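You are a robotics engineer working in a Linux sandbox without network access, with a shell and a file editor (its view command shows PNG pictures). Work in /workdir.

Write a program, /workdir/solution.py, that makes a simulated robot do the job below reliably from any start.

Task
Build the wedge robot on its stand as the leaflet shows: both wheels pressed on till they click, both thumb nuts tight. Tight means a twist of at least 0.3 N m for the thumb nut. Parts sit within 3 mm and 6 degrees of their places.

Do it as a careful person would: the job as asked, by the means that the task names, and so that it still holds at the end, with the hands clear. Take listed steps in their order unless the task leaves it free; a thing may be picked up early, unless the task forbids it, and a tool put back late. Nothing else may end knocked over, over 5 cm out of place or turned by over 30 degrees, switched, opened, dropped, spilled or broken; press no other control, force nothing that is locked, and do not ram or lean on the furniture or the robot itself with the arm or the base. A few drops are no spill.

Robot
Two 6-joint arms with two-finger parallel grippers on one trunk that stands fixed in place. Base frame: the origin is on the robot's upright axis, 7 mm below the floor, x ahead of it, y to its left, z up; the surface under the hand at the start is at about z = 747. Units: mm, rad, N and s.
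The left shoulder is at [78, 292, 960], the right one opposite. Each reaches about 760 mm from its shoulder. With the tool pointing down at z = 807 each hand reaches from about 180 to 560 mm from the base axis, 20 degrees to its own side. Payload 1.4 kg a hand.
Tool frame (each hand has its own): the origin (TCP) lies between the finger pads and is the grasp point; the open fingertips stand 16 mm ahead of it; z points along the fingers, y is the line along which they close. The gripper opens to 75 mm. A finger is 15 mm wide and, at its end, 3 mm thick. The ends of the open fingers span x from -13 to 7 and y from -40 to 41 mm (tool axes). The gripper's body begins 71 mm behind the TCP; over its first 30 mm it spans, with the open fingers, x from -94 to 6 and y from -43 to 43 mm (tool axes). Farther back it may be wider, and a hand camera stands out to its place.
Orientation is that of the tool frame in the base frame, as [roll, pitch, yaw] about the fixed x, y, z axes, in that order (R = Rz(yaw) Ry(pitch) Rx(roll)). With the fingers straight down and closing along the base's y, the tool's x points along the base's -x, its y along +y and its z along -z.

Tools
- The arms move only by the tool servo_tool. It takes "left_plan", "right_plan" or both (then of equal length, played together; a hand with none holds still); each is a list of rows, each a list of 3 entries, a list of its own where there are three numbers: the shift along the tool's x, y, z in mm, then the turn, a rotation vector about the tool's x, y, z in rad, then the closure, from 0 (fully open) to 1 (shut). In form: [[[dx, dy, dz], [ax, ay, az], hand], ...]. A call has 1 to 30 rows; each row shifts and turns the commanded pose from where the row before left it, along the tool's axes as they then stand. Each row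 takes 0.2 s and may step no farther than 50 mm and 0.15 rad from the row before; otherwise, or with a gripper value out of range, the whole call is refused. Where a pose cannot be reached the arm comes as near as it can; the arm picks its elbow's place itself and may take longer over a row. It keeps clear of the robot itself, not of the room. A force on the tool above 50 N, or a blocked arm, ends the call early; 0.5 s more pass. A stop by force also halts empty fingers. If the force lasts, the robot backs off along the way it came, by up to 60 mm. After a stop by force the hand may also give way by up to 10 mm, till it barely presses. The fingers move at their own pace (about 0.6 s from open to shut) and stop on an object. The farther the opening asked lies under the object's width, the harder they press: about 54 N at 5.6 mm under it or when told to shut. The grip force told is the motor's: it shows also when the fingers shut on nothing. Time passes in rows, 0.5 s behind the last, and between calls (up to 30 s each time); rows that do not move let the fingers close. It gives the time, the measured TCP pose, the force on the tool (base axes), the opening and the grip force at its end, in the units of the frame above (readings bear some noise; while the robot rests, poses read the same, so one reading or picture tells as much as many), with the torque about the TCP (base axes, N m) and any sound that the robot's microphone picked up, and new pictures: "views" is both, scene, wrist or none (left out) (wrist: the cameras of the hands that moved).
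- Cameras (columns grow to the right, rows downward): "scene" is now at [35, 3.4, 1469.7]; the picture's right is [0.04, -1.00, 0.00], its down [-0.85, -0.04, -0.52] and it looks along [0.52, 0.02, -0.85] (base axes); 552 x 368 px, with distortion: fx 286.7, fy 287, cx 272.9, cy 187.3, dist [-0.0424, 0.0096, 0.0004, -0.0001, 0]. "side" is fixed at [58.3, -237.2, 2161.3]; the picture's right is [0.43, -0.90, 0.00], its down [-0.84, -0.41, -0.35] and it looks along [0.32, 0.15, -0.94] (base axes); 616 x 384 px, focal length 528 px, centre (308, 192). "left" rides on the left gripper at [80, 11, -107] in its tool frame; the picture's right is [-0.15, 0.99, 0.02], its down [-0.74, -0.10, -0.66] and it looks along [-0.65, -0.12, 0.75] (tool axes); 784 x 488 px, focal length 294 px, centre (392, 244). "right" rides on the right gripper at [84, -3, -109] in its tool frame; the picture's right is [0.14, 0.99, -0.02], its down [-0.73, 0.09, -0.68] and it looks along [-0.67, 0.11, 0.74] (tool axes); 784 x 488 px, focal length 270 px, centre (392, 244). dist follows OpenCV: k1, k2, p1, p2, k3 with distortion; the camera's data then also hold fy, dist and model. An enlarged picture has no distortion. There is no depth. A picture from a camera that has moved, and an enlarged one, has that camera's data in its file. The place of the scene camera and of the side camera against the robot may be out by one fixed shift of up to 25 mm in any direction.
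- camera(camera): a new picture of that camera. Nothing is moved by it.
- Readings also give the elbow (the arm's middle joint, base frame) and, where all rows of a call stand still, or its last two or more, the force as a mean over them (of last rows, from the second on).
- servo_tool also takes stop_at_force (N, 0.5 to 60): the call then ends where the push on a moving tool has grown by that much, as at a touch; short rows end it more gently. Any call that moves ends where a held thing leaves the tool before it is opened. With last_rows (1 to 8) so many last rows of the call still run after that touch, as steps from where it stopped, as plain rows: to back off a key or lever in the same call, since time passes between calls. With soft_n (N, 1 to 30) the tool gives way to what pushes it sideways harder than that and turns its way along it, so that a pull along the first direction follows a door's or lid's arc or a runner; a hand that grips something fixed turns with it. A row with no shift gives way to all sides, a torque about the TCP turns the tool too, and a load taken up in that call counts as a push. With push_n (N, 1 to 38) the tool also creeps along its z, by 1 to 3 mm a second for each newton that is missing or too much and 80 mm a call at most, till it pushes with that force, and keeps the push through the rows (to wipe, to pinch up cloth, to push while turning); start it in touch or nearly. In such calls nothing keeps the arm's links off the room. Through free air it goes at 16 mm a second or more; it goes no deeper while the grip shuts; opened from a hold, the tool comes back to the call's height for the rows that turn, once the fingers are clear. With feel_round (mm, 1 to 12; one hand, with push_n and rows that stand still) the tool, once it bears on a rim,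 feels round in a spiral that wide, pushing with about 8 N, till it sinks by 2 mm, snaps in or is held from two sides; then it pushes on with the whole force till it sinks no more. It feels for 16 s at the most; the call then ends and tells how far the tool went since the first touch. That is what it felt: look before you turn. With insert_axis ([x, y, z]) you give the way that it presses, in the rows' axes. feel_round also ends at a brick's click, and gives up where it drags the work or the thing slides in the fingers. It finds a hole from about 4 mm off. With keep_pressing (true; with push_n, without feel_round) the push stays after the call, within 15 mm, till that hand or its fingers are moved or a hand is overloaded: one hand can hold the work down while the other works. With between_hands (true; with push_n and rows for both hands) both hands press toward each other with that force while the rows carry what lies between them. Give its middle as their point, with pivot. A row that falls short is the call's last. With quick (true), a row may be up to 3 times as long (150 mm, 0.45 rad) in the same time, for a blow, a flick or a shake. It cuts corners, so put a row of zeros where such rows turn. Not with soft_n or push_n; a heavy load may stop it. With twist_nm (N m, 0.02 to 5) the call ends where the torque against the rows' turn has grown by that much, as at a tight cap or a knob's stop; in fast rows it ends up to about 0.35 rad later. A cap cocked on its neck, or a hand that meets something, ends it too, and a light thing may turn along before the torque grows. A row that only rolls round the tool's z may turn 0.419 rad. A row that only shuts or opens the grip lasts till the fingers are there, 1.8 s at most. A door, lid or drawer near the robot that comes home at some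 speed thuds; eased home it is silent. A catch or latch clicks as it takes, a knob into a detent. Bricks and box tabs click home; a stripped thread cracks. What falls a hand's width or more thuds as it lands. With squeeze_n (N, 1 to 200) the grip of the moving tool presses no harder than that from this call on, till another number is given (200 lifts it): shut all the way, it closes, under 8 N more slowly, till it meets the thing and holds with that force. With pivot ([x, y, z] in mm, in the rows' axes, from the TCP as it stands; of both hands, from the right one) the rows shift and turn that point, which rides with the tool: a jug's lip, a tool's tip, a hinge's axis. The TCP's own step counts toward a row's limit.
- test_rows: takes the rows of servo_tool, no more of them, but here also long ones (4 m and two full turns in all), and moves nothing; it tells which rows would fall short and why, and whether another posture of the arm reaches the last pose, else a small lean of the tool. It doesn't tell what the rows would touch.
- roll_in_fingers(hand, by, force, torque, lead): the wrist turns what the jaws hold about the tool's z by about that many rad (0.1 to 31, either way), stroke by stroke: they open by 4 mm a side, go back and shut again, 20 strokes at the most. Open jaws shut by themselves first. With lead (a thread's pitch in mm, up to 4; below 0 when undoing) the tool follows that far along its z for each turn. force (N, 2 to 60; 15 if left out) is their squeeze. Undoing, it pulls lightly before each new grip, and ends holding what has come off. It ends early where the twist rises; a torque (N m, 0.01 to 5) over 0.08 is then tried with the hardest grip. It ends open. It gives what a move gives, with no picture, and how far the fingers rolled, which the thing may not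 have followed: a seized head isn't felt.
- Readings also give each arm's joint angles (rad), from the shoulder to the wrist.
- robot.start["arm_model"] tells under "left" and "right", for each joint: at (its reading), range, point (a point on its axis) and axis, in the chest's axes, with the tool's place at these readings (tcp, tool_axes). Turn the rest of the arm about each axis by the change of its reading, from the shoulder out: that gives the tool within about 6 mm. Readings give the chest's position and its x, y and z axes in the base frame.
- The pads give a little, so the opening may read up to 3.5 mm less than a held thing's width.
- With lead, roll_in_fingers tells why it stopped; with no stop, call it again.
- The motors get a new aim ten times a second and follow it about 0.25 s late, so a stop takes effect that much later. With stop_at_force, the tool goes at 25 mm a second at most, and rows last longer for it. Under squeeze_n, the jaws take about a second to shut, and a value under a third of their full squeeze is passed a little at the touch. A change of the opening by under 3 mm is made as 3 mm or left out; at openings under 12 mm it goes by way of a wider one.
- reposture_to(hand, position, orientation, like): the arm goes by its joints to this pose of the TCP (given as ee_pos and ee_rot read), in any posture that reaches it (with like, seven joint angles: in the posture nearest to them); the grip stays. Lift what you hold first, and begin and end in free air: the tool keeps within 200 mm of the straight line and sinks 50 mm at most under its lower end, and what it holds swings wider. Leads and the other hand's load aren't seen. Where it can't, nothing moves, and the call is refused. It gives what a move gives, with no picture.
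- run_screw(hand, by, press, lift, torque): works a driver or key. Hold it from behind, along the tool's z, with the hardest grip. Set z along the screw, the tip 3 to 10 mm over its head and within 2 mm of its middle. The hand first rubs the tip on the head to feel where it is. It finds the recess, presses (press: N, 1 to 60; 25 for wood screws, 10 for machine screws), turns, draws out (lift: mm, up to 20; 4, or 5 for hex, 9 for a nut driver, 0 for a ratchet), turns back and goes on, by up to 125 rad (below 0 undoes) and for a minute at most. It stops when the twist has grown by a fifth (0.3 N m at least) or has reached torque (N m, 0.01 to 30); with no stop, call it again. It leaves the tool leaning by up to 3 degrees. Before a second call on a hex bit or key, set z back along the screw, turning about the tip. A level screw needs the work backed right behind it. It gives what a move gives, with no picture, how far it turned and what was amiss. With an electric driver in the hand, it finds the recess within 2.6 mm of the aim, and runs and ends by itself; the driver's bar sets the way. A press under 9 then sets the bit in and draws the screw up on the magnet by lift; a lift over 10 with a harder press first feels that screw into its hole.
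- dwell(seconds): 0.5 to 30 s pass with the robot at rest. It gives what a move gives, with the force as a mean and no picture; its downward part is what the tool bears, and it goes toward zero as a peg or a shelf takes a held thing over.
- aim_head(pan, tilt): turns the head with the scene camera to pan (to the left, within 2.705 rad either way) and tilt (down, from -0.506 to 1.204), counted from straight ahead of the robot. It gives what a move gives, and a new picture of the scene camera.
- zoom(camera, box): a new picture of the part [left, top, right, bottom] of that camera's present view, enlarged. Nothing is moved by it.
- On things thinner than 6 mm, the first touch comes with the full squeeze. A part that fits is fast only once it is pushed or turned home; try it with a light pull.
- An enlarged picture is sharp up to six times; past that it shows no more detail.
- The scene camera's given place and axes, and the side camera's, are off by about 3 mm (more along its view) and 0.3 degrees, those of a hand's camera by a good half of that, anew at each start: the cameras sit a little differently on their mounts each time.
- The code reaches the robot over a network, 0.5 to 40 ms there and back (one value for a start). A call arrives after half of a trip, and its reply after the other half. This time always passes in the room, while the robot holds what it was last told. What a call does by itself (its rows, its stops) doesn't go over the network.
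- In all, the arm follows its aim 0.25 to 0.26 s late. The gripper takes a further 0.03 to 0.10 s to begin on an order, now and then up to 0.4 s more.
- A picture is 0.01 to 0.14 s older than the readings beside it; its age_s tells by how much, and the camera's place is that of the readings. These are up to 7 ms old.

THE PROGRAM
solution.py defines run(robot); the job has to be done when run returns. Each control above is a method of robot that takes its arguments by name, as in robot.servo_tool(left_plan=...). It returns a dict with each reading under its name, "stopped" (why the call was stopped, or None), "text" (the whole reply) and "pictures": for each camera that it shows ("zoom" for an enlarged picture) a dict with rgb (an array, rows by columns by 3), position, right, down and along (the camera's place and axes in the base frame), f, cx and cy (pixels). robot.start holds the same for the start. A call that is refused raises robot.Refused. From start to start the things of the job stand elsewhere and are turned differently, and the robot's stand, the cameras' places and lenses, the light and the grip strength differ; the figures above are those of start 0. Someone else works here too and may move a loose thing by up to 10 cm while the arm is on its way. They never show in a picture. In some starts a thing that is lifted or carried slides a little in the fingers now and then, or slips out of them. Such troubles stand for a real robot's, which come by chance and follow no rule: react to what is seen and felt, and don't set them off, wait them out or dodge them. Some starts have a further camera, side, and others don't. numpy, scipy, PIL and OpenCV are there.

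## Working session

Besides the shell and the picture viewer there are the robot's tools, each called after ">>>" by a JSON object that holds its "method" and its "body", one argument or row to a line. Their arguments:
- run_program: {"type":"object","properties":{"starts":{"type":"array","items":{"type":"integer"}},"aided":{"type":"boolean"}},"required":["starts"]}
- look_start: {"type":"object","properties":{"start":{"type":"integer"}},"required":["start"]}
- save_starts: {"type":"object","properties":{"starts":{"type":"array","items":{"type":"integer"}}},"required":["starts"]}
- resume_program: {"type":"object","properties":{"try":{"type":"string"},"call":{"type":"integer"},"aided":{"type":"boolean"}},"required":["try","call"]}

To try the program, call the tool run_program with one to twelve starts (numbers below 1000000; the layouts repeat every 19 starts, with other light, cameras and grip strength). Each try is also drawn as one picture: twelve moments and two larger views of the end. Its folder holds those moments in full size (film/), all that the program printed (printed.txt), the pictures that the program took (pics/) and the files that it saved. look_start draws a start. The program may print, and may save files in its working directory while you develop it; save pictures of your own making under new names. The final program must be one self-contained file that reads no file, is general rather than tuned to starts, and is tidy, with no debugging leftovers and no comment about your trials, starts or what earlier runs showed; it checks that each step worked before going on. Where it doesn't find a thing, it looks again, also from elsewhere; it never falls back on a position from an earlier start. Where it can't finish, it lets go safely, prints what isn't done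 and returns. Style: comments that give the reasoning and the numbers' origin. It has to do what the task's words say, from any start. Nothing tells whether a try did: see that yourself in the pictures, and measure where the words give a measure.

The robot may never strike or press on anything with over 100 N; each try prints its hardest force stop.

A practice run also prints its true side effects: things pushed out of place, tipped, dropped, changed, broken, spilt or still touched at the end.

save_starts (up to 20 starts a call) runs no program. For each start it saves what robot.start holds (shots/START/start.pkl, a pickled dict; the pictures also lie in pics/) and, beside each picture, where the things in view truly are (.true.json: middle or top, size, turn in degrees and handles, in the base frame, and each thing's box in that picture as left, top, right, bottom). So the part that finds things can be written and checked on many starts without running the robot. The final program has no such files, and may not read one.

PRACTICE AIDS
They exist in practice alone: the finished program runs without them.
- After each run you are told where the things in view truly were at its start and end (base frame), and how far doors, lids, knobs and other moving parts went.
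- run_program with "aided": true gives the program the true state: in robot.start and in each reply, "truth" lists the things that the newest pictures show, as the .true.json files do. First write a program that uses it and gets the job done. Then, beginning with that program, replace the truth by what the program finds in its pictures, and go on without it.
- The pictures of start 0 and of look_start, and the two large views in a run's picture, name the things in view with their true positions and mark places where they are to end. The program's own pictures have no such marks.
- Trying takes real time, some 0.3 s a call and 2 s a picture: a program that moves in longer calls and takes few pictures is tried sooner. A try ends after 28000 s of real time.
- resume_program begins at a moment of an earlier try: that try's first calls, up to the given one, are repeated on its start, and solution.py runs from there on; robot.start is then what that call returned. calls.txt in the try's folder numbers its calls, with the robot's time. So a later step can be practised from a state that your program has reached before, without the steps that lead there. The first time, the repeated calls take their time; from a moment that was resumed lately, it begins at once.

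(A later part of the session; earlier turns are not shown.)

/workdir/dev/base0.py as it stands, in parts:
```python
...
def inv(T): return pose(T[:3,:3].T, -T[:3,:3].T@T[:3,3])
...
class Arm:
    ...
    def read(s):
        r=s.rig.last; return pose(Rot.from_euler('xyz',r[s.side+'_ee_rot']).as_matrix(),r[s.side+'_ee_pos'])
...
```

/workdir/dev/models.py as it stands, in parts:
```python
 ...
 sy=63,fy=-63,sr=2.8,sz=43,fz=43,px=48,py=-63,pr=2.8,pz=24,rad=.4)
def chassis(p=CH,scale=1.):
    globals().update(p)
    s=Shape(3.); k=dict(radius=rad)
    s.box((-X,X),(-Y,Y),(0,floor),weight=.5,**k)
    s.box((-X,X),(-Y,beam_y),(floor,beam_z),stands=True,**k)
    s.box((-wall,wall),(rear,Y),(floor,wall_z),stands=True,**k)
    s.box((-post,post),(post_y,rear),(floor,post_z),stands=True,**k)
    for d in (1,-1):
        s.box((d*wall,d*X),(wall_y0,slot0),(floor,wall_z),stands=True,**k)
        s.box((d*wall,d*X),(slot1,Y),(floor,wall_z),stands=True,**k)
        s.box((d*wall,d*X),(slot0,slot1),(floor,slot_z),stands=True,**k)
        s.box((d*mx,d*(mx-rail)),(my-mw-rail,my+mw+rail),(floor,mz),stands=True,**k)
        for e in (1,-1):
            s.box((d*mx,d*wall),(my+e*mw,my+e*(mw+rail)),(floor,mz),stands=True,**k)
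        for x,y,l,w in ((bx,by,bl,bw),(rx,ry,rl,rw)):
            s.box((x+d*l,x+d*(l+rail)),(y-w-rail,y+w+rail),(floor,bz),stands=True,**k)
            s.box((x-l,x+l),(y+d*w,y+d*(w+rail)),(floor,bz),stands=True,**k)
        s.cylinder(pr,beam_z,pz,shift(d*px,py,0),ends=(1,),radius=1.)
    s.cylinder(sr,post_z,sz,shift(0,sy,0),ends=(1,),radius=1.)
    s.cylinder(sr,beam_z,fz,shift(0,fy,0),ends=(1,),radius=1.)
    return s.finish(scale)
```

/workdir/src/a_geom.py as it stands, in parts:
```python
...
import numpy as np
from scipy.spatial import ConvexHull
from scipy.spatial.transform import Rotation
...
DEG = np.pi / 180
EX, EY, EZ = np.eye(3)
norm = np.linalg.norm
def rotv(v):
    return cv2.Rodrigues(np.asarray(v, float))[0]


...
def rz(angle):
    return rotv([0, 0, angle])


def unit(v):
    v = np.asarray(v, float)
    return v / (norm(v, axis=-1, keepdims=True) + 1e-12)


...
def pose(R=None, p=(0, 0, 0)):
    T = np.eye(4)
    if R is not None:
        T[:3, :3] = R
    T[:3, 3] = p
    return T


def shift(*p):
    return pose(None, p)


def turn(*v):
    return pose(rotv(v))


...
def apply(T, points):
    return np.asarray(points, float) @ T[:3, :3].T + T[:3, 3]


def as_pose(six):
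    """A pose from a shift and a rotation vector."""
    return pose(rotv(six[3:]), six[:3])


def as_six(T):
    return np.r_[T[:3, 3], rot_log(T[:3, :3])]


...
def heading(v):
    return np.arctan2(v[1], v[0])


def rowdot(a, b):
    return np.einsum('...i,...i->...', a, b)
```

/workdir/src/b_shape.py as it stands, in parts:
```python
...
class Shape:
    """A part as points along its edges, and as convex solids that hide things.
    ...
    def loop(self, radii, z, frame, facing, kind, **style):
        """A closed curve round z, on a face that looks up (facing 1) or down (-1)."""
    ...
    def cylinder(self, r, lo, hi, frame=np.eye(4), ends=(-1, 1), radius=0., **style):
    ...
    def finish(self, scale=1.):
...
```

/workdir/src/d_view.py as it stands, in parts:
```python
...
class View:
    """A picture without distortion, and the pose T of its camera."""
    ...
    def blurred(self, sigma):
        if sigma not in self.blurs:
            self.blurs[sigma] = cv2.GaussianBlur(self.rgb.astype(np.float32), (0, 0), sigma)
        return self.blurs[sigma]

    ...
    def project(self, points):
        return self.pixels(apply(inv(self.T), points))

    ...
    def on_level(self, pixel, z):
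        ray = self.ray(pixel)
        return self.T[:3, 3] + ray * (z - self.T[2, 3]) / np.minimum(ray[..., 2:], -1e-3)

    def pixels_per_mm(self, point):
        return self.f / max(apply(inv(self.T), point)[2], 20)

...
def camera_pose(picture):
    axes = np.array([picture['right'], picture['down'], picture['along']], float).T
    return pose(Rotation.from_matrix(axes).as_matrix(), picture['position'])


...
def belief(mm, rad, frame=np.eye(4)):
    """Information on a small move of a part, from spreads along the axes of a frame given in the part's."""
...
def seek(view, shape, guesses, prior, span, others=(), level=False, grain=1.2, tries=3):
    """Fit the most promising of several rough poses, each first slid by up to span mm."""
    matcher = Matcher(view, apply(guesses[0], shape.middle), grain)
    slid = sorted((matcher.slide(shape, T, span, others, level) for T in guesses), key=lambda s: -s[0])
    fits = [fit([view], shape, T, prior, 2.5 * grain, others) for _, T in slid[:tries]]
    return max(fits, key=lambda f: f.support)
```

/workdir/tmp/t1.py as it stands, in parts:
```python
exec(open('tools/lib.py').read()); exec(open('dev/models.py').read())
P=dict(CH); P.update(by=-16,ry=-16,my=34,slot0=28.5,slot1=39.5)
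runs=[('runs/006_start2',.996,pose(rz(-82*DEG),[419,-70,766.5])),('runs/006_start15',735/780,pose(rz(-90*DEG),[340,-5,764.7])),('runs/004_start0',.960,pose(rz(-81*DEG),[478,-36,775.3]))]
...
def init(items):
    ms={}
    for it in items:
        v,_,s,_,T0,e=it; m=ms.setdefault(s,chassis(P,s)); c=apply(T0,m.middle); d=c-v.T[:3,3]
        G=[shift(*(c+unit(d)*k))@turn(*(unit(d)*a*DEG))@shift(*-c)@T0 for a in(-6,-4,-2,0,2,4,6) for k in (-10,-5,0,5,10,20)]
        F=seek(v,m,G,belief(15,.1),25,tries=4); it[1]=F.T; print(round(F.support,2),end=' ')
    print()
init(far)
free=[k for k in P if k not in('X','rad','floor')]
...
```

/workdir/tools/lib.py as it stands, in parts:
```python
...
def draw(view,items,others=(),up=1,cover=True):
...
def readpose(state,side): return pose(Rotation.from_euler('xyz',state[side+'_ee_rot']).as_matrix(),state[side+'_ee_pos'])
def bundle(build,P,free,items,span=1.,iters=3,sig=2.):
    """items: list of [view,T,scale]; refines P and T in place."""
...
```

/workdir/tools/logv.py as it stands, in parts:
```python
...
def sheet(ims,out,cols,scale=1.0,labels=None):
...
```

View /workdir/tmp/a.png

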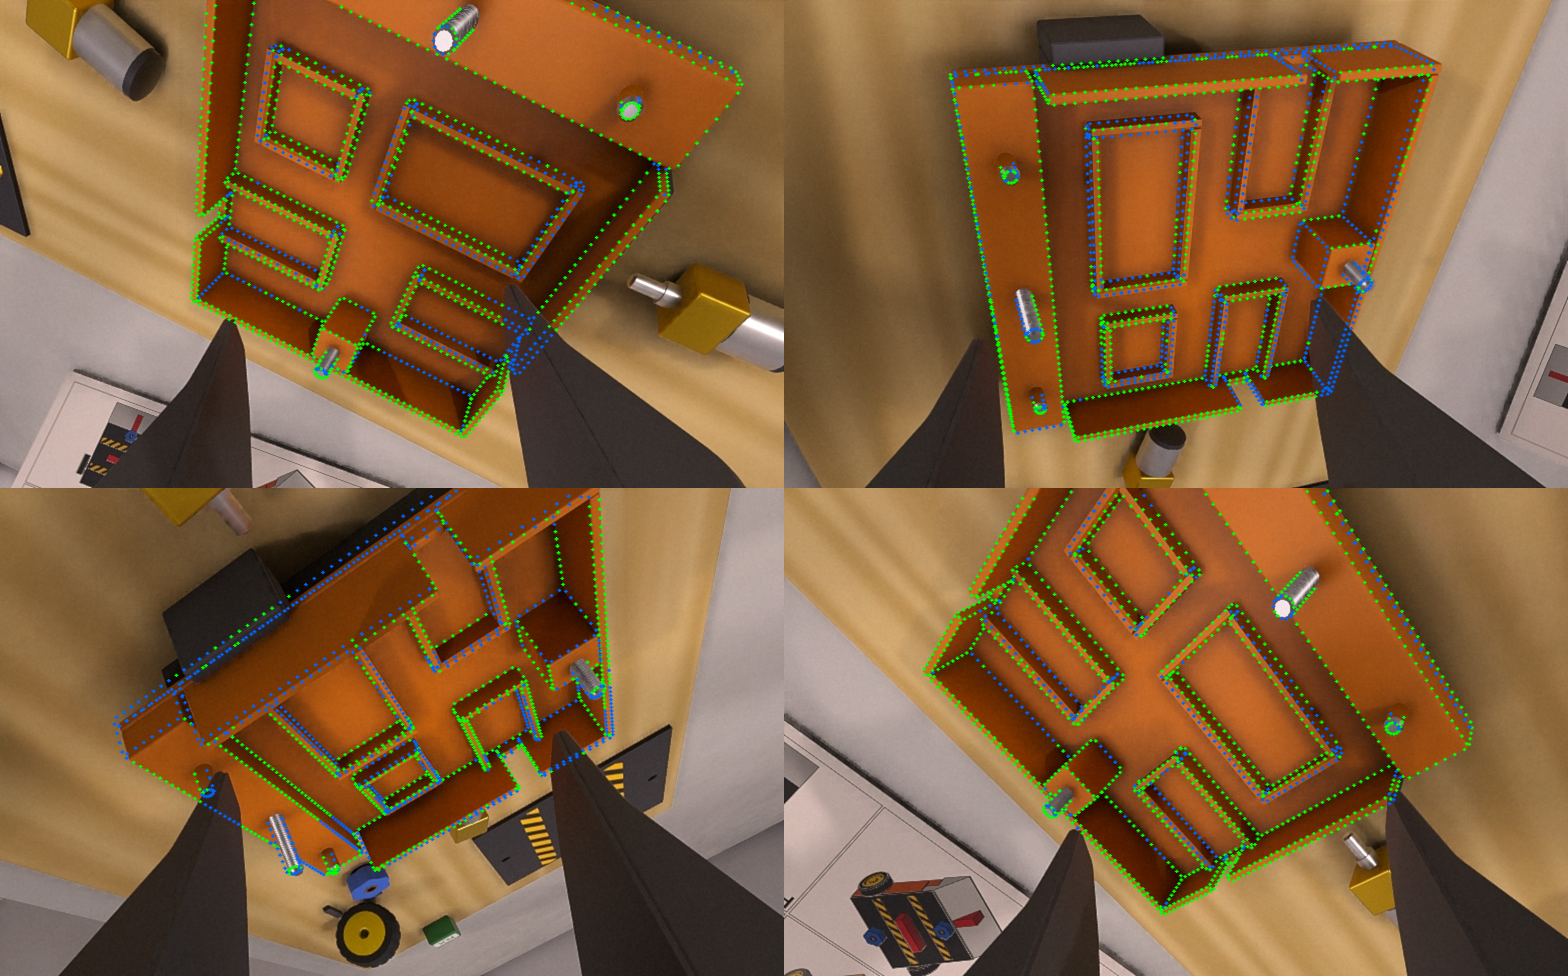

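```bash
cd /workdir && python3 - <<'EOF'
s=open('dev/models.py').read()
a=s.index('CH=dict');b=s.index('def chassis')
s=s[:a]+'''CH=dict(X=70,Y=75,floor=4,beam_y=-52,beam_z=16,wall=67,wall_z=28,wall_y0=-50,rear=72,slot0=28.5,slot1=39.5,slot_z=9.5,post=9,post_y=53,post_z=28,
 my=34,mw=11.7,mx=19.8,rail=3,mz=12,bx=-22,by=-16,bl=28.6,bw=15.6,bz=11,rx=40,ry=-16,rl=14.6,rw=12.6,
 sy=63,fy=-63,sr=3,sz=43,fz=43,px=48,py=-63,pr=3,pz=27.5,rad=.4,tr=2,tr2=2)
'''+s[b:]
s=s.replace("s.cylinder(pr,beam_z,pz,shift(d*px,py,0),ends=(1,),radius=1.)","s.cylinder(pr,beam_z,pz-1.5,shift(d*px,py,0),ends=(),weight=.3); s.loop(tr2,pz,shift(d*px,py,0),1,MARK)")
s=s.replace("s.cylinder(sr,post_z,sz,shift(0,sy,0),ends=(1,),radius=1.)","s.cylinder(sr,post_z,sz-1.5,shift(0,sy,0),ends=()); s.loop(tr,sz,shift(0,sy,0),1,MARK)")
s=s.replace("s.cylinder(sr,beam_z,fz,shift(0,fy,0),ends=(1,),radius=1.)","s.cylinder(sr,beam_z,fz-1.5,shift(0,fy,0),ends=()); s.loop(tr,fz,shift(0,fy,0),1,MARK)")
open('dev/models.py','w').write(s)
s=open('tmp/t1.py').read()
s=s[:s.index('init(far)')].replace("P.update(by=-16,ry=-16,my=34,slot0=28.5,slot1=39.5)","")
open('tmp/chdata.py','w').write(s)
EOF
cat > tmp/t2.py <<'EOF'
exec(open('tmp/chdata.py').read())
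_,Ts=pickle.load(open('tmp/ch.pkl','rb'))
for x,(T,s) in zip(near+far,Ts): x[1]=T
free=[k for k in P if k not in('X','floor')]
sup=bundle(chassis,P,free,near,1.2,1)
good=[x for x,s in zip(near,sup) if s>.66]
bundle(chassis,P,free,good,.7,3)
bundle(chassis,P,free,good,.4,3)
pickle.dump((P,[(x[1],x[2]) for x in near+far]),open('tmp/ch2.pkl','wb'))
x=near[0]; im=draw(x[0],[(chassis(P,x[2]),x[1])],up=2); raw=cv2.resize(x[0].rgb,None,fx=2,fy=2,interpolation=cv2.INTER_CUBIC)
sheet([im[:800,380:1350],raw[:800,380:1350]],'tmp/a.png',2)
EOF
time python3 tmp/t2.py
```

```text
span 1.2 support [0.35 0.72 0.75 0.88] Y=74.98 beam_y=-52.17 beam_z=15.70 wall=67.15 wall_z=27.76 wall_y0=-49.87 rear=72.05 slot0=28.44 slot1=39.59 slot_z=9.06 post=8.91 post_y=53.14 post_z=27.61 my=33.95 mw=11.71 mx=19.85 rail=3.01 mz=11.92 bx=-22.01 by=-16.05 bl=28.64 bw=15.69 bz=10.88 rx=40.04 ry=-16.03 rl=14.64 rw=12.67 sy=63.08 fy=-62.96 sr=2.97 sz=42.88 fz=43.08 px=48.03 py=-62.98 pr=2.87 pz=27.13 rad=0.36 tr=1.95 tr2=1.92
span 0.7 support [0.69 0.73 0.76 0.89] Y=75.01 beam_y=-52.23 beam_z=15.48 wall=67.16 wall_z=27.59 wall_y0=-49.87 rear=72.07 slot0=28.40 slot1=39.68 slot_z=8.93 post=8.92 post_y=53.19 post_z=27.41 my=33.95 mw=11.67 mx=19.96 rail=3.06 mz=11.91 bx=-22.01 by=-16.06 bl=28.59 bw=15.65 bz=10.90 rx=40.06 ry=-16.05 rl=14.59 rw=12.64 sy=63.10 fy=-63.05 sr=3.00 sz=42.83 fz=42.92 px=48.04 py=-63.06 pr=2.89 pz=26.89 rad=0.32 tr=1.91 tr2=1.92
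span 0.4 support [0.66 0.72 0.75 0.88] Y=75.02 beam_y=-52.29 beam_z=15.44 wall=67.22 wall_z=27.56 wall_y0=-49.86 rear=72.15 slot0=28.37 slot1=39.73 slot_z=8.89 post=8.89 post_y=53.25 post_z=27.39 my=34.00 mw=11.50 mx=20.11 rail=3.20 mz=11.86 bx=-22.02 by=-16.05 bl=28.48 bw=15.47 bz=10.84 rx=40.09 ry=-16.05 rl=14.46 rw=12.46 sy=63.12 fy=-63.10 sr=3.00 sz=42.86 fz=42.92 px=48.06 py=-63.10 pr=2.90 pz=26.88 rad=0.16 tr=1.91 tr2=1.92
real	0m40.633s
user	1m10.688s
sys	0m0.615s
```

View /workdir/tmp/a.png

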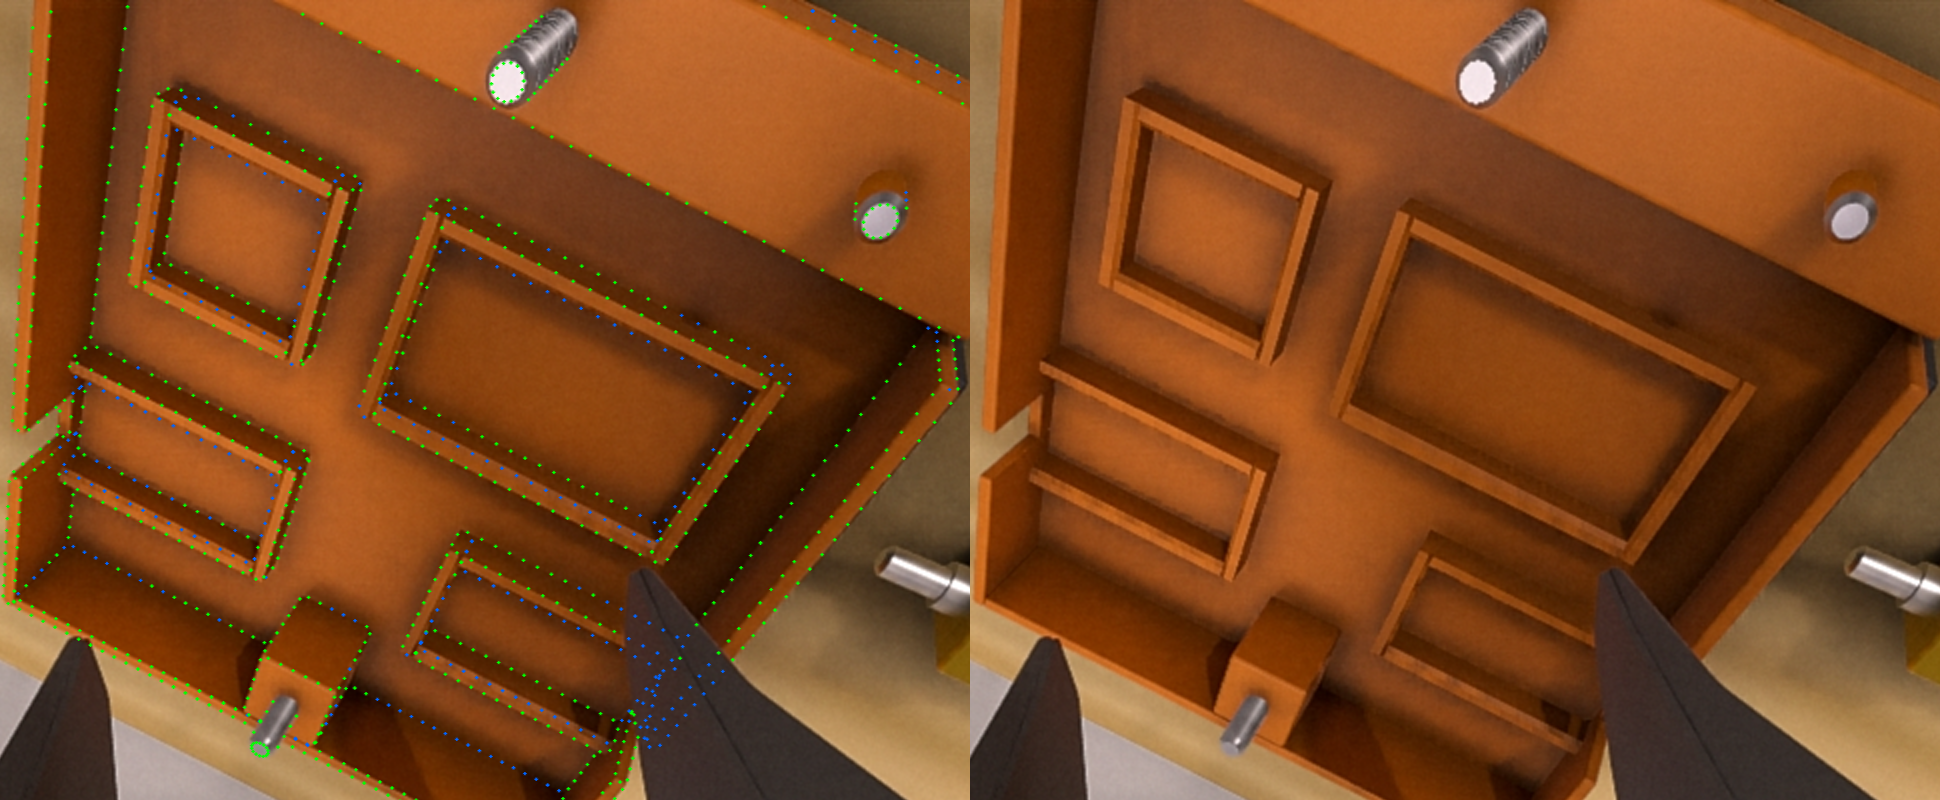

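```bash
cd /workdir && ls . src dev tools tmp runs && cat > tmp/t3.py <<'EOF'
exec(open('tmp/chdata.py').read())
from scipy.optimize import least_squares
P,Ts=pickle.load(open('tmp/ch2.pkl','rb'))
for x,(T,s) in zip(near+far,Ts): x[1]=T
class K:
    def __init__(s,st,side):
        m=st['arm_model'][side]; C=np.array(st['chest position']); i=[0,1,3,4,5,6]
        s.q0=np.array(m['at'])[i]; s.pt=np.array(m['point'])[i]+C; s.ax=np.array(m['axis'])[i]
        s.T0=pose(Rotation.from_matrix(np.array(m['tool_axes']).T).as_matrix(),np.array(m['tcp'])+C)
    def fk(s,q):
        T=np.eye(4);A=[];Pp=[]
        for i in range(6):
            A.append(T[:3,:3]@s.ax[i]);Pp.append(apply(T,s.pt[i]))
            R=rotv(s.ax[i]*(q[i]-s.q0[i])); T=T@pose(R,s.pt[i]-R@s.pt[i])
        return T@s.T0,np.array(A),np.array(Pp)
out={}
for n,s in((2,.996),(15,735/780)):
    st=pickle.load(open(f'shots/{n}/start.pkl','rb')); m=chassis(P,s)
    for side in('left','right'):
        k=K(st,side); D=[]
        for v,T,s_,_,T0,e in near:
            if s_!=s or e['args']['camera']!=side: continue
            F=fit([v],m,T,belief(10,.1),.5)
            if F.support<.66: continue
            Rd=readpose(e['state'],side); q=np.array(e['state'][side+'_joint angles'])[[0,1,3,4,5,6]]
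            D.append((q,Rd,inv(Rd)@v.T,inv(v.T)@F.T,T0))
        out[n,side]=(k,D)
        print(n,side,len(D),'fk vs read',np.std([six(inv(d[1])@k.fk(d[0])[0]) for d in D],0),'mount sd',np.std([six(inv(D[0][2])@d[2]) for d in D],0))
        def model(x,d,mode):
            q,Rd,M,C,T0=d; T,A,Pp=k.fk(q); dq=x[:6].copy()
            if mode>=1:
                lev=np.cross(apply(T,[-30,0,-110])-Pp,[0,0,-1]); tau=rowdot(lev,A)/300
                dq+=x[6:12]*tau
            if mode>=2: dq+=x[12:18]*np.tanh(tau*60)
            Tt=k.fk(q+dq)[0]@inv(T)@Rd
            Tm=T0@as_pose(x[24:30]*[100,100,100,1,1,1])@inv(C)@inv(as_pose(x[18:24]*[100,100,100,1,1,1])@M)
            return six(inv(Tt)@Tm)
        print('  raw',np.mean([model(np.zeros(30),d,0) for d in D],0),np.std([model(np.zeros(30),d,0) for d in D],0))
        sig=np.r_[[.05]*6,[.03]*6,[.02]*6,[.015]*3,[.003]*3,[.005]*3,.001,.001,.005]
        for mode in(0,1,2):
            r=least_squares(lambda x:np.r_[np.concatenate([model(x,d,mode)/[.5,.5,.5,.15,.15,.15] for d in D]),x/sig],np.zeros(30))
            x=r.x; print('  mode',mode,'rms',np.sqrt(np.mean([model(x,d,mode)**2 for d in D],0)),'off',x[:6]/DEG,'flex',x[6:12]/DEG,'\n      play',x[12:18]/DEG,'cam',x[18:21]*100,x[21:24]/DEG,'ch',x[24:27]*100)
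EOF
python3 tmp/t3.py
```

```text
.:
dev
pics
runs
shots
solution.py
src
start0
tmp
tools

dev:
base0.py
models.py

runs:
002_start0
003_start0
004_start0
005_start15
005_start2
006_start15
006_start2

src:
a_geom.py
b_shape.py
d_view.py

tmp:
a.png
b.png
ch.pkl
ch2.pkl
chdata.py
t1.py
t2.py

tools:
lib.py
logv.py
lst.py
mont.py
2 left 16 fk vs read [0.37 0.35 0.22 0.06 0.05 0.04] mount sd [0.09 0.17 0.12 0.06 0.05 0.05]
  raw [-0.96 -1.23 -0.7   0.01  0.37 -7.78] [5.85 5.52 2.23 0.61 0.44 0.2 ]
  mode 0 rms [0.83 0.65 0.66 0.1  0.11 0.15] off [-1.   -0.41  1.32 -0.16 -0.87  7.46] flex [-0.  0.  0. -0.  0.  0.] 
      play [-0. -0. -0.  0.  0.  0.] cam [-0.5  -1.27 -0.05] [ 0.12 -0.15 -0.02] ch [ 1.37  0.72 -0.48]
  mode 1 rms [0.78 0.54 0.49 0.11 0.13 0.14] off [-1.02 -2.07  2.12 -0.1  -0.89  7.46] flex [ 0.    0.96 -0.69  0.95  1.28  1.49] 
      play [ 0. -0.  0. -0.  0.  0.] cam [-0.33 -1.24  0.72] [ 0.13 -0.12 -0.02] ch [0.68 0.21 0.05]
  mode 2 rms [0.77 0.54 0.49 0.11 0.12 0.13] off [-1.02 -1.78  1.87  0.1  -0.88  7.5 ] flex [ 0.    0.95 -0.74  0.92  1.5   0.1 ] 
      play [-0.   -0.29  0.3  -0.2  -0.02  0.11] cam [-0.33 -1.23  0.7 ] [ 0.14 -0.13 -0.02] ch [0.66 0.2  0.05]
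2 right 22 fk vs read [0.2  0.36 0.24 0.07 0.05 0.07] mount sd [0.17 0.18 0.15 0.05 0.05 0.06]
  raw [ 1.1   0.32  0.21  0.81 -0.77 -0.88] [2.05 1.82 2.07 1.28 1.92 0.25]
  mode 0 rms [0.52 0.38 0.49 0.07 0.06 0.13] off [ 1.17 -0.21  0.33 -1.03  2.34 -0.47] flex [-0.  0. -0. -0. -0.  0.] 
      play [-0. -0. -0.  0.  0.  0.] cam [ 1.27 -0.02  0.82] [ 0.04 -0.07 -0.  ] ch [-0.31  1.41 -0.6 ]
  mode 1 rms [0.53 0.33 0.27 0.07 0.06 0.13] off [ 1.18 -1.37  1.   -0.89  2.34 -0.46] flex [-0.    0.77 -0.73  1.34  0.65  0.33] 
      play [-0.  0.  0. -0. -0. -0.] cam [ 1.35 -0.04  1.35] [ 0.04 -0.05 -0.  ] ch [0.01 0.72 0.05]
  mode 2 rms [0.52 0.34 0.26 0.07 0.06 0.13] off [ 1.18 -1.15  0.92 -0.9   2.34 -0.46] flex [-0.    0.75 -0.81  1.14  0.8  -0.1 ] 
      play [ 0.   -0.18  0.15  0.04 -0.01  0.03] cam [ 1.35 -0.02  1.33] [ 0.03 -0.05 -0.  ] ch [0.02 0.71 0.05]
15 left 16 fk vs read [0.28 0.28 0.22 0.05 0.05 0.05] mount sd [0.19 0.19 0.19 0.06 0.06 0.04]
  raw [ 1.14  7.61  6.65 -1.51  2.07 -0.19] [13.05 10.83  2.97  4.24  2.38  0.92]
  mode 0 rms [1.05 0.96 0.86 0.12 0.12 0.13] off [-1.13  1.62 -1.49  4.45  2.85 -0.39] flex [ 0.  0.  0.  0. -0.  0.] 
      play [ 0.  0.  0. -0.  0. -0.] cam [-2.42 -0.63  3.67] [-0.01  0.06  0.01] ch [-2.54 -2.91 -0.11]
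  mode 1 rms [0.78 0.62 0.58 0.21 0.12 0.14] off [-1.19  3.22 -3.26  4.48  2.79 -0.58] flex [-0.   -1.12  1.44  1.1  -3.48  0.65] 
      play [ 0.  0.  0. -0.  0.  0.] cam [-2.58 -0.4   4.19] [-0.07 -0.01  0.01] ch [-1.3  -1.68 -0.49]
  mode 2 rms [0.75 0.64 0.56 0.21 0.14 0.13] off [-1.2   2.96 -2.88  4.47  2.77 -0.64] flex [ 0.   -1.24  1.49  0.71 -0.4   0.  ] 
      play [ 0.    0.47 -0.46  0.04 -0.22  0.04] cam [-2.61 -0.4   3.95] [-0.08 -0.02  0.  ] ch [-1.2  -1.56 -0.46]
15 right 21 fk vs read [0.3  0.28 0.19 0.07 0.06 0.06] mount sd [0.2  0.19 0.16 0.09 0.05 0.04]
  raw [-0.49 -4.1   4.14  0.85  0.4  -1.77] [5.89 4.68 1.72 2.06 1.92 0.46]
  mode 0 rms [0.78 0.76 0.63 0.08 0.16 0.21] off [-0.25  0.6  -0.08  1.68  1.8  -1.24] flex [ 0. -0.  0.  0. -0.  0.] 
      play [ 0.  0.  0. -0. -0. -0.] cam [-0.84  0.15  0.77] [-0.16 -0.11 -0.  ] ch [ 2.36 -2.65 -0.05]
  mode 1 rms [0.69 0.56 0.53 0.14 0.12 0.2 ] off [-0.24  1.25 -1.76  1.86  1.81 -1.25] flex [-0.   -0.33  1.29  1.11 -1.91  0.56] 
      play [-0. -0.  0.  0.  0.  0.] cam [-0.81  0.09  1.76] [-0.14 -0.11 -0.  ] ch [ 1.14 -1.48 -0.32]
  mode 2 rms [0.66 0.57 0.53 0.14 0.12 0.2 ] off [-0.24  1.12 -1.41  1.84  1.81 -1.26] flex [-0.   -0.37  1.16  0.73 -1.89 -0.05] 
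      play [ 0.    0.18 -0.23  0.07 -0.    0.05] cam [-0.8   0.13  1.73] [-0.15 -0.11 -0.  ] ch [ 1.16 -1.49 -0.33]
```

```bash
cd /workdir && cat > src/c_parts.py <<'EOF'

# ------------------------------------------------------------- the parts

def chassis_shape(scale):
    s = Shape(3.)
    body = dict(radius=.5, stands=True)
    s.box((-70, 70), (-75, 75), (0, 4), radius=.5, weight=.5)
    s.box((-70, 70), (-75, -52.1), (4, 15.8), **body)
    s.box((-67, 67), (72, 75), (4, 27.8), **body)
    s.box((-9, 9), (53.1, 72), (4, 27.7), **body)
    for d in (1, -1):
        for ys, top in (((-50, 28.5), 27.8), ((28.5, 39.5), 9), ((39.5, 75), 27.8)):
            s.box((d * 67, d * 70), ys, (4, top), **body)
        s.box((d * 20, d * 17), (19.4, 48.6), (4, 12), **body)
        for e in (1, -1):
            s.box((d * 20, d * 67), (34 + e * 11.6, 34 + e * 14.6), (4, 12), **body)
        for x, long, wide in ((-22, 28.6, 15.6), (40, 14.6, 12.6)):
            s.box((x + d * long, x + d * (long + 3)), (-19 - wide, -13 + wide), (4, 11), **body)
            s.box((x - long, x + long), (-16 + d * wide, -16 + d * (wide + 3)), (4, 11), **body)
    for x, y, foot, top in ((48, -63, 16, 27), (-48, -63, 16, 27), (0, -63, 16, 43), (0, 63, 28, 43)):
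        s.cylinder(3, foot, top - 1.5, shift(x, y, 0), ends=(), weight=.3 if x else 1)
        s.loop(1.9, top, shift(x, y, 0), 1, MARK)
    return s.finish(scale)

EOF
cat > src/e_arm.py <<'EOF'

# ------------------------------------------------------------- the robot

TOOL_DOWN = np.diag([-1., 1, -1])
OPENING = 75.


class Trouble(Exception):
    """A step did not work; the caller may try it afresh."""


class Arm:
    """One arm. Poses given to it and by it are true ones; only `read` and `aim` are in the motors' terms."""

    def __init__(self, rig, side):
        self.rig, self.side = rig, side
        self.sign = 1 if side == 'left' else -1
        model = rig.state['arm_model'][side]
        real = [0, 1, 3, 4, 5, 6]
        point, axis, at, span = (np.array(model[k])[real] for k in ('point', 'axis', 'at', 'range'))
        point = point + rig.state['chest position']
        tool = pose(Rotation.from_matrix(np.array(model['tool_axes']).T).as_matrix(),
                    np.add(model['tcp'], rig.state['chest position']))
        # The last two axes cross in the arm's plane, which gives the joints in closed form.
        wrist = point[5] + axis[5] * (axis[5] @ (point[4] - point[5]))
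        self.foot = np.r_[point[0, :2], point[1, 2]]
        self.links = norm([point[1] - self.foot, point[2] - point[1], point[3] - point[2], wrist - point[3]], axis=1)
        self.wrist = apply(inv(tool), wrist)
        q = self.angles(tool)
        sense = np.sign(rowdot(axis, self.joints(q)[1]))
        self.limits = np.sort(q[:, None] + sense[:, None] * (span - at[:, None]), axis=1)
        self.errors = np.zeros(9)
        self.mount_given = inv(self.read) @ camera_pose(rig.state['pictures'][side])
        self.mount = self.mount_given
        self.aim = self.read
        self.closure = 0.

    def angles(self, T):
        """Swing, shoulder, elbow, wrist pitch, wrist tilt and roll for a tool pose (elbow 0: out of reach)."""
        _, upper, fore, neck = self.links
        wrist = apply(T, self.wrist) - self.foot
        swing = heading(wrist)
        R = rz(-swing) @ T[:3, :3]
        pitch = np.arctan2(R[0, 2], R[2, 2]) % (2 * np.pi)
        R = rotv([0, -pitch, 0]) @ R
        out = norm(wrist[:2]) - self.links[0] - neck * np.sin(pitch)
        up = wrist[2] - neck * np.cos(pitch)
        elbow = np.arccos(np.clip((out ** 2 + up ** 2 - upper ** 2 - fore ** 2) / (2 * upper * fore), -1, 1))
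        shoulder = np.arctan2(out, up) - np.arctan2(fore * np.sin(elbow), upper + fore * np.cos(elbow))
        return np.array([swing, shoulder, elbow, pitch - shoulder - elbow,
                         np.arctan2(-R[1, 2], R[2, 2]), np.arctan2(-R[0, 1], R[0, 0])])

    def joints(self, q):
        """The joints' places and axes, and the tool's pose."""
        steps = (np.zeros(3), self.links[0] * EX, *(length * EZ for length in self.links[1:]), np.zeros(3))
        R, p, places, axes = np.eye(3), self.foot, [], []
        for angle, step, axis in zip(q, steps, (EZ, EY, EY, EY, EX, EZ)):
            p = p + R @ step
            places.append(p)
            axes.append(R @ axis)
            R = R @ rotv(angle * axis)
        return np.array(places), np.array(axes), pose(R, p - R @ self.wrist)

    def tool_at(self, q):
        return self.joints(q)[2]

    def joint_error(self, q, errors=None):
        """True less read angles: a fixed offset each, and sag in step with the lever of the hand's weight."""
        errors = self.errors if errors is None else errors
        places, axes, tool = self.joints(q)
        lever = rowdot(np.cross(apply(tool, (-30, 0, -110)) - places, -EZ), axes) / 300
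        return errors[:6] + lever * errors[[8, 6, 7, 8, 8, 8]]

    def true_from(self, read, errors=None):
        q = self.angles(read)
        return self.tool_at(q + self.joint_error(q, errors)) @ inv(self.tool_at(q)) @ read

    def motor_angles(self, T):
        q = self.angles(T)
        return q - self.joint_error(q - self.joint_error(q))

    def room(self, T):
        """How far (rad) the nearest joint is from its end at this pose; below 0 it can't be reached."""
        q = self.angles(T)
        both = np.array([q, q - self.errors[:6]])
        # A nearly straight elbow can't be steered, so 0.3 rad counts as its end.
        return min((both - self.limits[:, 0]).min(), (self.limits[:, 1] - both).min(), both[:, 2].min() - .3) - .03

    @property
    def read(self):
        state = self.rig.state
        return pose(Rotation.from_euler('xyz', state[self.side + '_ee_rot']).as_matrix(), state[self.side + '_ee_pos'])

    @property
    def tool(self):
        return self.true_from(self.read)

    @property
    def width(self):
        return self.rig.state[self.side + '_gripper_width']

    @property
    def force(self):
        state = self.rig.state
        return np.array(state.get(self.side + '_mean force', state[self.side + '_force']))

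    def rows(self, aims):
        rows = []
        for aim in aims:
            step = as_six(inv(self.aim) @ aim)
            rows.append([step[:3].tolist(), step[3:].tolist(), float(self.closure)])
            self.aim = aim
        return rows

    def split(self, aims):
        """The same way in steps that one row may take."""
        steps, last = [], self.aim
        for aim in aims:
            move = as_six(inv(last) @ aim)
            count = int(max(norm(move[:3]) / 45, norm(move[3:]) / .14)) + 1
            steps += [last @ as_pose(move * (i + 1) / count) for i in range(count)]
            last = aim
        return steps

    def send(self, aims, **options):
        aims = self.split(aims)
        for i in range(0, len(aims), 30):
            reply = self.rig.call('servo_tool', **{self.side + '_plan': self.rows(aims[i:i + 30])}, **options)
            if reply['stopped']:
                self.aim = self.read
                break
        return reply

    def follow(self, poses, **options):
        return self.send([self.tool_at(self.motor_angles(T)) for T in poses], **options)

    def swing_to(self, goal, **options):
        a, b = self.angles(self.aim), self.motor_angles(goal)
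        count = int(np.abs(b - a).max() / .1) + 1
        return self.send([self.tool_at(a + (b - a) * min(1, (i + 1) / count)) for i in range(count + 1)], **options)

    def look(self, point=None, radius=60):
        view = self.rig.picture(self.side, self.tool @ self.mount, point, radius)
        view.T = self.tool @ self.mount
        return view


class Rig:
    """The robot: its latest readings, its arms and its cameras."""

    def __init__(self, robot):
        self.robot, self.state = robot, robot.start
        self.lenses = dict(robot.start['pictures'])
        self.scene_fix = np.eye(4)
        self.arms = [Arm(self, side) for side in ('left', 'right')]

    def call(self, name, **arguments):
        try:
            reply = getattr(self.robot, name)(**arguments)
        except self.robot.Refused as refusal:
            raise Trouble(f'{name} was refused: {refusal}') from None
        if 'left_ee_pos' in reply:
            self.state = reply
        return reply

    def picture(self, camera, T, point, radius):
        """A view of the camera at pose T, enlarged round a point if one is given."""
        whole = View(self.lenses[camera], T)
        size = np.array([whole.width, whole.height])
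        centre, half = size / 2, size / 2
        if point is not None:
            flat = (whole.project(point) - whole.centre) / whole.f
            bend = 1 + self.lenses[camera].get('dist', [0])[0] * min(flat @ flat, 2)
            centre = whole.centre + whole.f * flat * bend
            half = radius * whole.pixels_per_mm(point) * np.sqrt(1 + flat ** 2)
            # Past six times an enlarged picture shows nothing more.
            half = size * np.clip((half / size).max(), 1 / 13, .5)
            centre = centre.clip(half, size - half)
        box = [int(round(x)) for x in np.r_[centre - half, centre + half]]
        return View(self.call('zoom', camera=camera, box=box)['pictures']['zoom'], T)

    def aim_head(self, pan, tilt):
        self.lenses['scene'] = self.call('aim_head', pan=float(pan), tilt=float(tilt))['pictures']['scene']

    def look(self, point=None, radius=60):
        return self.picture('scene', self.scene_fix @ camera_pose(self.lenses['scene']), point, radius)

EOF
cat > src/f_cal.py <<'EOF'

# ------------------------------------------------------------ calibration

# The task gives the table as about 747 high, give or take a centimetre or so;
# board and stand add 28. It only aims the first looks.
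ROUGH_CHASSIS_Z = 770.


def hsv_of(view):
    hsv = cv2.cvtColor(view.blurred(.8) / 255, cv2.COLOR_RGB2HSV)
    return hsv[..., 0], hsv[..., 1], hsv[..., 2]


def shaken(view, shape, found, prior, others=()):
    """A fit can lock on the wrong side of a thin rail: try again from 3 mm to each side."""
    for _ in range(3):
        tries = [fit([view], shape, found.T @ shift(*(3 * d * axis)), prior, 2.5, others)
                 for axis in np.eye(3) for d in (1, -1)]
        best = max(tries, key=lambda f: f.support)
        if best.support < found.support + .02:
            break
        found = best
    return found


def park_pose(arm):
    swing = arm.sign * 62 * DEG
    return pose(rz(swing) @ TOOL_DOWN, np.r_[(arm.foot + rz(swing) @ (215 * EX))[:2], 1000])


def find_chassis(rig):
    """The chassis as the head camera sees it, good to some centimetres."""
    shape = chassis_shape(.96)
    whole = rig.look()
    hue, saturation, _ = hsv_of(whole)
    # It is the most deeply orange thing of its size on the table.
    orange = cv2.blur(saturation ** 2 * ((hue < 30) | (hue > 355)), (25, 25))
    places = whole.on_level(np.dstack(np.meshgrid(np.arange(whole.width), np.arange(whole.height))),
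                            ROUGH_CHASSIS_Z + 15)
    orange[(np.abs(places[..., 0] - 450) > 250) | (np.abs(places[..., 1]) > 420)] = 0
    for _ in range(4):
        v, u = np.unravel_index(orange.argmax(), orange.shape)
        cv2.circle(orange, (int(u), int(v)), 30, 0, -1)
        view = rig.look(places[v, u], 125)
        guesses = [pose(rz(yaw * DEG), places[v, u] - 15 * EZ + view.ray(view.project(places[v, u])) * nearer)
                   for yaw in range(-150, -29, 3) for nearer in (-30, 0, 30)]
        prior = belief(40, (.005, .005, .1))
        found = shaken(view, shape, seek(view, shape, guesses, prior, 45, grain=1.6), prior)
        if found.support > .55:
            return found.T
    raise Trouble('the chassis was not found')


class Calibration:
    """The joints' errors, the hand cameras' seats, the kit's size and the chassis's place, from looks at it."""

    # Spreads: joint offsets and sag (rad), then a camera's seat (mm, rad) as the task gives it.
    ARM = np.r_[[.03] * 3, [.07] * 3, [.015] * 3, [1.8] * 3, [.003] * 3]

    def __init__(self, rig, rough):
        self.rig, self.rough = rig, rough
        self.shape = chassis_shape(1.)
        self.spread = np.r_[.03, 25, 25, 25, .01, self.ARM, self.ARM]
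        self.values = np.zeros(len(self.spread))
        self.looks = []

    def unpack(self, values):
        values = values * self.spread
        place = pose(rz(heading(self.rough[:3, 0]) + values[4]), self.rough[:3, 3] + values[1:4])
        return .96 + values[0], place, dict(zip(self.rig.arms, values[5:].reshape(2, -1)))

    def expected(self, values, arm, read):
        """The full-size chassis that would look the same to the hand's camera, in that camera's frame."""
        scale, place, arms = self.unpack(values)
        T = inv(arm.true_from(read, arms[arm][:9]) @ arm.mount_given @ as_pose(arms[arm][9:])) @ place
        return pose(T[:3, :3], T[:3, 3] / scale)

    def misses(self, values):
        return np.array([as_six(inv(self.expected(values, arm, read)) @ found.T)
                         for arm, read, _, found in self.looks])

    def solve(self):
        trust = np.array([[min(1, found.support / .7) ** 4] for *_, found in self.looks])
        # This model of the arm is good to some 0.7 mm and 0.003 rad.
        error = np.r_[[.7] * 3, [.003] * 3]
        for _ in range(3):
            self.values = least_squares(lambda x: np.r_[(self.misses(x) / error * trust).ravel(), x],
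                                        self.values, max_nfev=4).x
            trust = np.minimum(trust, 3 / np.abs(self.misses(self.values) / error).max(1, keepdims=True))
        self.scale, self.place, arms = self.unpack(self.values)
        for arm, values in arms.items():
            arm.errors, arm.mount = values[:9], arm.mount_given @ as_pose(values[9:])

    def measure(self, arm, read, view, doubt):
        T = self.expected(self.values, arm, read)
        middle = apply(T, self.shape.middle)
        rolls = np.arange(-doubt, doubt + 1) * 2.5 * DEG
        guesses = [shift(*(middle * (1 + farther))) @ turn(*(unit(middle) * roll)) @ shift(*-middle) @ T
                   for roll in rolls for farther in np.arange(-min(doubt, 3), min(doubt, 3) + 1) * .04]
        prior = belief(20, .1)
        return shaken(view, self.shape, seek(view, self.shape, guesses, prior, 6 + 12 * doubt, grain=1.5), prior)

    def look(self, arm):
        count = sum(look[0] is arm for look in self.looks)
        doubt = (6, 4, 3, 2, 1)[min(count, 4)]
        view = arm.look(self.unpack(self.values)[1][:3, 3] + 15 * EZ, 90 + 8 * doubt)
        view.T = np.eye(4)
        self.looks.append((arm, arm.read, view, self.measure(arm, arm.read, view, doubt)))
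        self.solve()

    def viewpoints(self, arm):
        """Poses that turn every joint a good way: share of the way out, height, yaw, lean out and lean aside."""
        for share, height, yaw, out, aside in ((.75, 170, 0, 15, 0), (.85, 150, -50, 20, 15), (1, 110, -95, 15, 0),
                                               (1, 90, -30, 35, -15), (1, 90, 95, 25, 0), (.9, 110, 50, 5, -15),
                                               (.55, 130, 0, 0, 20)):
            for more in range(0, 50, 5):
                place = self.unpack(self.values)[1][:3, 3]
                way = (place - arm.foot) * (1, 1, 0)
                lean = rotv(rz(heading(way)) @ (aside * DEG, -(out + more) * DEG, 0))
                R = lean @ rz(heading(way) + yaw * DEG) @ TOOL_DOWN
                T = pose(R, place - (1 - share) * way + height * EZ)
                if arm.room(T) > .05:
                    yield T
                    break

    def run(self):
        for arm in self.rig.arms:
            for T in self.viewpoints(arm):
                arm.swing_to(T)
                self.look(arm)
            arm.swing_to(park_pose(arm))
        self.looks = [(arm, read, view, max(found, self.measure(arm, read, view, 0), key=lambda f: f.support))
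                      for arm, read, view, found in self.looks]
        self.solve()
        view = self.rig.look(self.rough[:3, 3] + 15 * EZ, 105)
        eye = view.T[:3, 3]
        seen = fit([view], chassis_shape(self.scale),
                   pose(self.rough[:3, :3], eye + (self.rough[:3, 3] - eye) * self.scale / .96), belief(20, .01))
        self.rig.scene_fix = self.place @ inv(seen.T)

EOF
sed -i 's/^from scipy.spatial import ConvexHull/from scipy.optimize import least_squares\nfrom scipy.spatial import ConvexHull/' src/a_geom.py
cat > dev/harness.py <<'EOF'

# ---- development harness (never part of the final file)
import pickle, time, os
np.set_printoptions(precision=2,suppress=True,linewidth=190)
LOG=[]; TAG=['']; VIEWS=[]
_logf=open('dev.txt','w',buffering=1)
def say(*a): print(f'[{len(LOG)}]',*a,file=_logf)
def six(T):
    s=as_six(T); s[3:]/=DEG; return s
_call=Rig.call
def _logged(self,name,**k):
    r=_call(self,name,**k)
    LOG.append(dict(name=name,tag=TAG[0],args=k,state={a:b for a,b in self.state.items() if a not in('pictures','text','truth')},truth=r.get('truth'),text=r['text'],aim={a.side:a.aim.copy() for a in self.arms},tool={a.side:a.tool for a in self.arms}))
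    if r['stopped']: say('STOP',name,r['stopped'])
    return r
Rig.call=_logged
_picture=Rig.picture
def _pic(self,camera,T,point,radius):
    v=_picture(self,camera,T,point,radius)
    VIEWS.append(dict(n=len(LOG),tag=TAG[0],camera=camera,T=T.copy(),f=v.f,cx=v.centre[0]+.5,cy=v.centre[1]+.5,tool={a.side:a.tool for a in self.arms},width={a.side:a.width for a in self.arms},mount={a.side:(a.mount,a.mount_given) for a in self.arms},truth=LOG[-1]['truth'],fits=[]))
    v.log=VIEWS[-1]
    return v
Rig.picture=_pic
def save(**k): pickle.dump(dict(log=LOG,views=VIEWS,**k),open('log.pkl','wb'))
def setup(robot):
    rig=Rig(robot); t=time.time()
    for a in rig.arms: a.swing_to(park_pose(a))
    rig.aim_head(0,1.05)
    cal=Calibration(rig,find_chassis(rig)); say('rough',six(cal.rough)); cal.run()
    say('scale',cal.scale,'place',six(cal.place),'time',time.time()-t,'scenefix',apply(rig.scene_fix,cal.place[:3,3])-cal.place[:3,3],six(rig.scene_fix)[3:])
    for a in rig.arms: say(a.side,a.errors/DEG,a.mount[:3,3]-a.mount_given[:3,3])
    say(np.array([l[3].support for l in cal.looks]),np.sqrt((cal.misses(cal.values)**2).mean(0))/[1,1,1,DEG,DEG,DEG])
    return rig,cal
EOF
cat > tools/build.sh <<'EOF'
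#!/bin/bash
# build.sh [experiment files...]
cd /workdir; cat src/*.py > solution.py
if [ $# -gt 0 ]; then cat dev/harness.py "$@" >> solution.py; fi
python3 -m py_compile solution.py
EOF
chmod +x tools/build.sh
cat >> tools/lib.py <<'EOF'
def load(run):
    run=run if '/' in run else sorted(glob.glob(f'/workdir/runs/{run}*'))[0]
    D=pickle.load(open(run+'/log.pkl','rb')); fs=sorted(glob.glob(run+'/pics/*_zoom.png'),key=lambda f:int(os.path.basename(f).split('_')[0]))
    for v,f in zip(D['views'],fs[len(fs)-len(D['views']):]): v['file']=f
    return D
def view_of(v):
    return View(dict(rgb=cv2.imread(v['file'])[...,::-1],f=v['f'],cx=v['cx'],cy=v['cy']),v['T'])
EOF
cat > dev/x1.py <<'EOF'
def run(robot):
    try:
        rig,cal=setup(robot); L,R=rig.arms; C=cal.place; rng=np.random.default_rng(0)
        say(L.links,L.wrist,L.foot,L.limits.T,R.limits.T, list(rig.lenses['scene']))
        # the gripper from the head camera
        TAG[0]='hand'
        eye=(rig.scene_fix@camera_pose(rig.lenses['scene']))[:3,3]
        p=np.array([400,330,1000.]); u=unit(eye-p); z=unit(np.cross(np.cross(u,[.5,-.8,-.3]),u))
        for name,x in (('face',u),('side',np.cross(u,z)),('side2',-np.cross(u,z))):
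            T=pose(np.c_[x,np.cross(z,x),z],p); say(name,L.room(T),L.angles(T))
            if L.room(T)<0: continue
            for c in (0,1):
                L.closure=c; L.swing_to(T); L.send([L.aim]*4); rig.look(apply(T,[-10,0,-30]),60); L.look(apply(T,[0,0,-10]),45)
            rig.look(apply(T,[-10,0,-110]),170)
        L.closure=0
        TAG[0]='steps'
        T=pose(rotv(rz(-.75)@[0,-.15,0])@rz(-80*DEG)@TOOL_DOWN,apply(C,[-45,34,60])); say(L.room(T)); L.swing_to(T)
        q0=L.angles(L.aim); q=q0.copy(); sc=np.array([1,1,1.3,2,3,6])*.002
        for i in range(40):
            q=q0+(q-q0)*.8+rng.normal(size=6)*sc*1.3; L.send([L.tool_at(q)]*2); L.look(apply(C,[0,0,15]),80)
        TAG[0]='steps2'
        for i in range(100):
            q=q0+(q-q0)*.9+rng.normal(size=6)*sc*.8; L.send([L.tool_at(q)]*2)
        TAG[0]='still'
        for i in range(10): L.send([L.aim])
        for amp,n,hold in ((2,10,1),(4,10,1),(2,20,1),(4,20,1),(2,10,2)):
            TAG[0]=f'dither{amp}_{n}_{hold}'
            for i in range(8):
                q=q0+rng.normal(size=6)*sc*2
                L.send([L.tool_at(q+sc*amp*(1-k/n)*(-1)**k) for k in range(n+1) for _ in range(hold)])
    finally: save(place=cal.place,scale=cal.scale)
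EOF
tools/build.sh dev/x1.py
```

```text
(no output)
```

>>> {"method": "run_program", "body": {
  "starts": [2],
  "aided": true
}}

```text
start 2: the program ran to its end; ended at 434 s after 295 calls; force stops 0; side effects: none; picture: runs/007_start2/film.png
truly, at the start (base frame, mm): gear motor middle [392.0, 50.0, 757.0], turned 102.0 degrees; gear motor middle [437.0, -214.0, 757.0], turned -100.0 degrees; battery pack middle [358.0, 183.0, 757.0], turned -55.0 degrees; radio receiver middle [388.0, -435.0, 756.0], turned -170.0 degrees; front ramp middle [458.0, 253.0, 762.0], turned -5.0 degrees; top plate middle [524.0, -336.0, 757.0], turned 99.0 degrees; robot wheel middle [287.0, 112.0, 770.0], turned 121.0 degrees; robot wheel middle [341.0, -304.0, 770.0], turned 8.0 degrees; thumb nut middle [363.0, -246.0, 754.0], turned 140.0 degrees; thumb nut middle [244.0, 101.0, 754.0], turned 126.0 degrees; robot chassis middle [419.0, -70.0, 788.0], turned -82.0 degrees; wedge work board middle [409.0, -71.0, 755.0], turned -82.0 degrees
truly, at the end (base frame, mm): gear motor middle [392.0, 50.0, 757.0], turned 102.0 degrees; gear motor middle [437.0, -214.0, 757.0], turned -100.0 degrees; battery pack middle [358.0, 183.0, 757.0], turned -55.0 degrees; radio receiver middle [388.0, -435.0, 756.0], turned -170.0 degrees; front ramp middle [458.0, 253.0, 762.0], turned -5.0 degrees; top plate middle [524.0, -336.0, 757.0], turned 99.0 degrees; robot wheel middle [287.0, 112.0, 770.0], turned 121.0 degrees; robot wheel middle [341.0, -304.0, 770.0], turned 8.0 degrees; thumb nut middle [363.0, -246.0, 754.0], turned 140.0 degrees; thumb nut middle [244.0, 101.0, 754.0], turned 126.0 degrees; robot chassis middle [419.0, -70.0, 788.0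], turned -82.0 degrees; wedge work board middle [409.0, -71.0, 755.0], turned -82.0 degrees; wedge robot leaflet middle [739.0, -4.0, 870.0], turned -69.0 degrees
```

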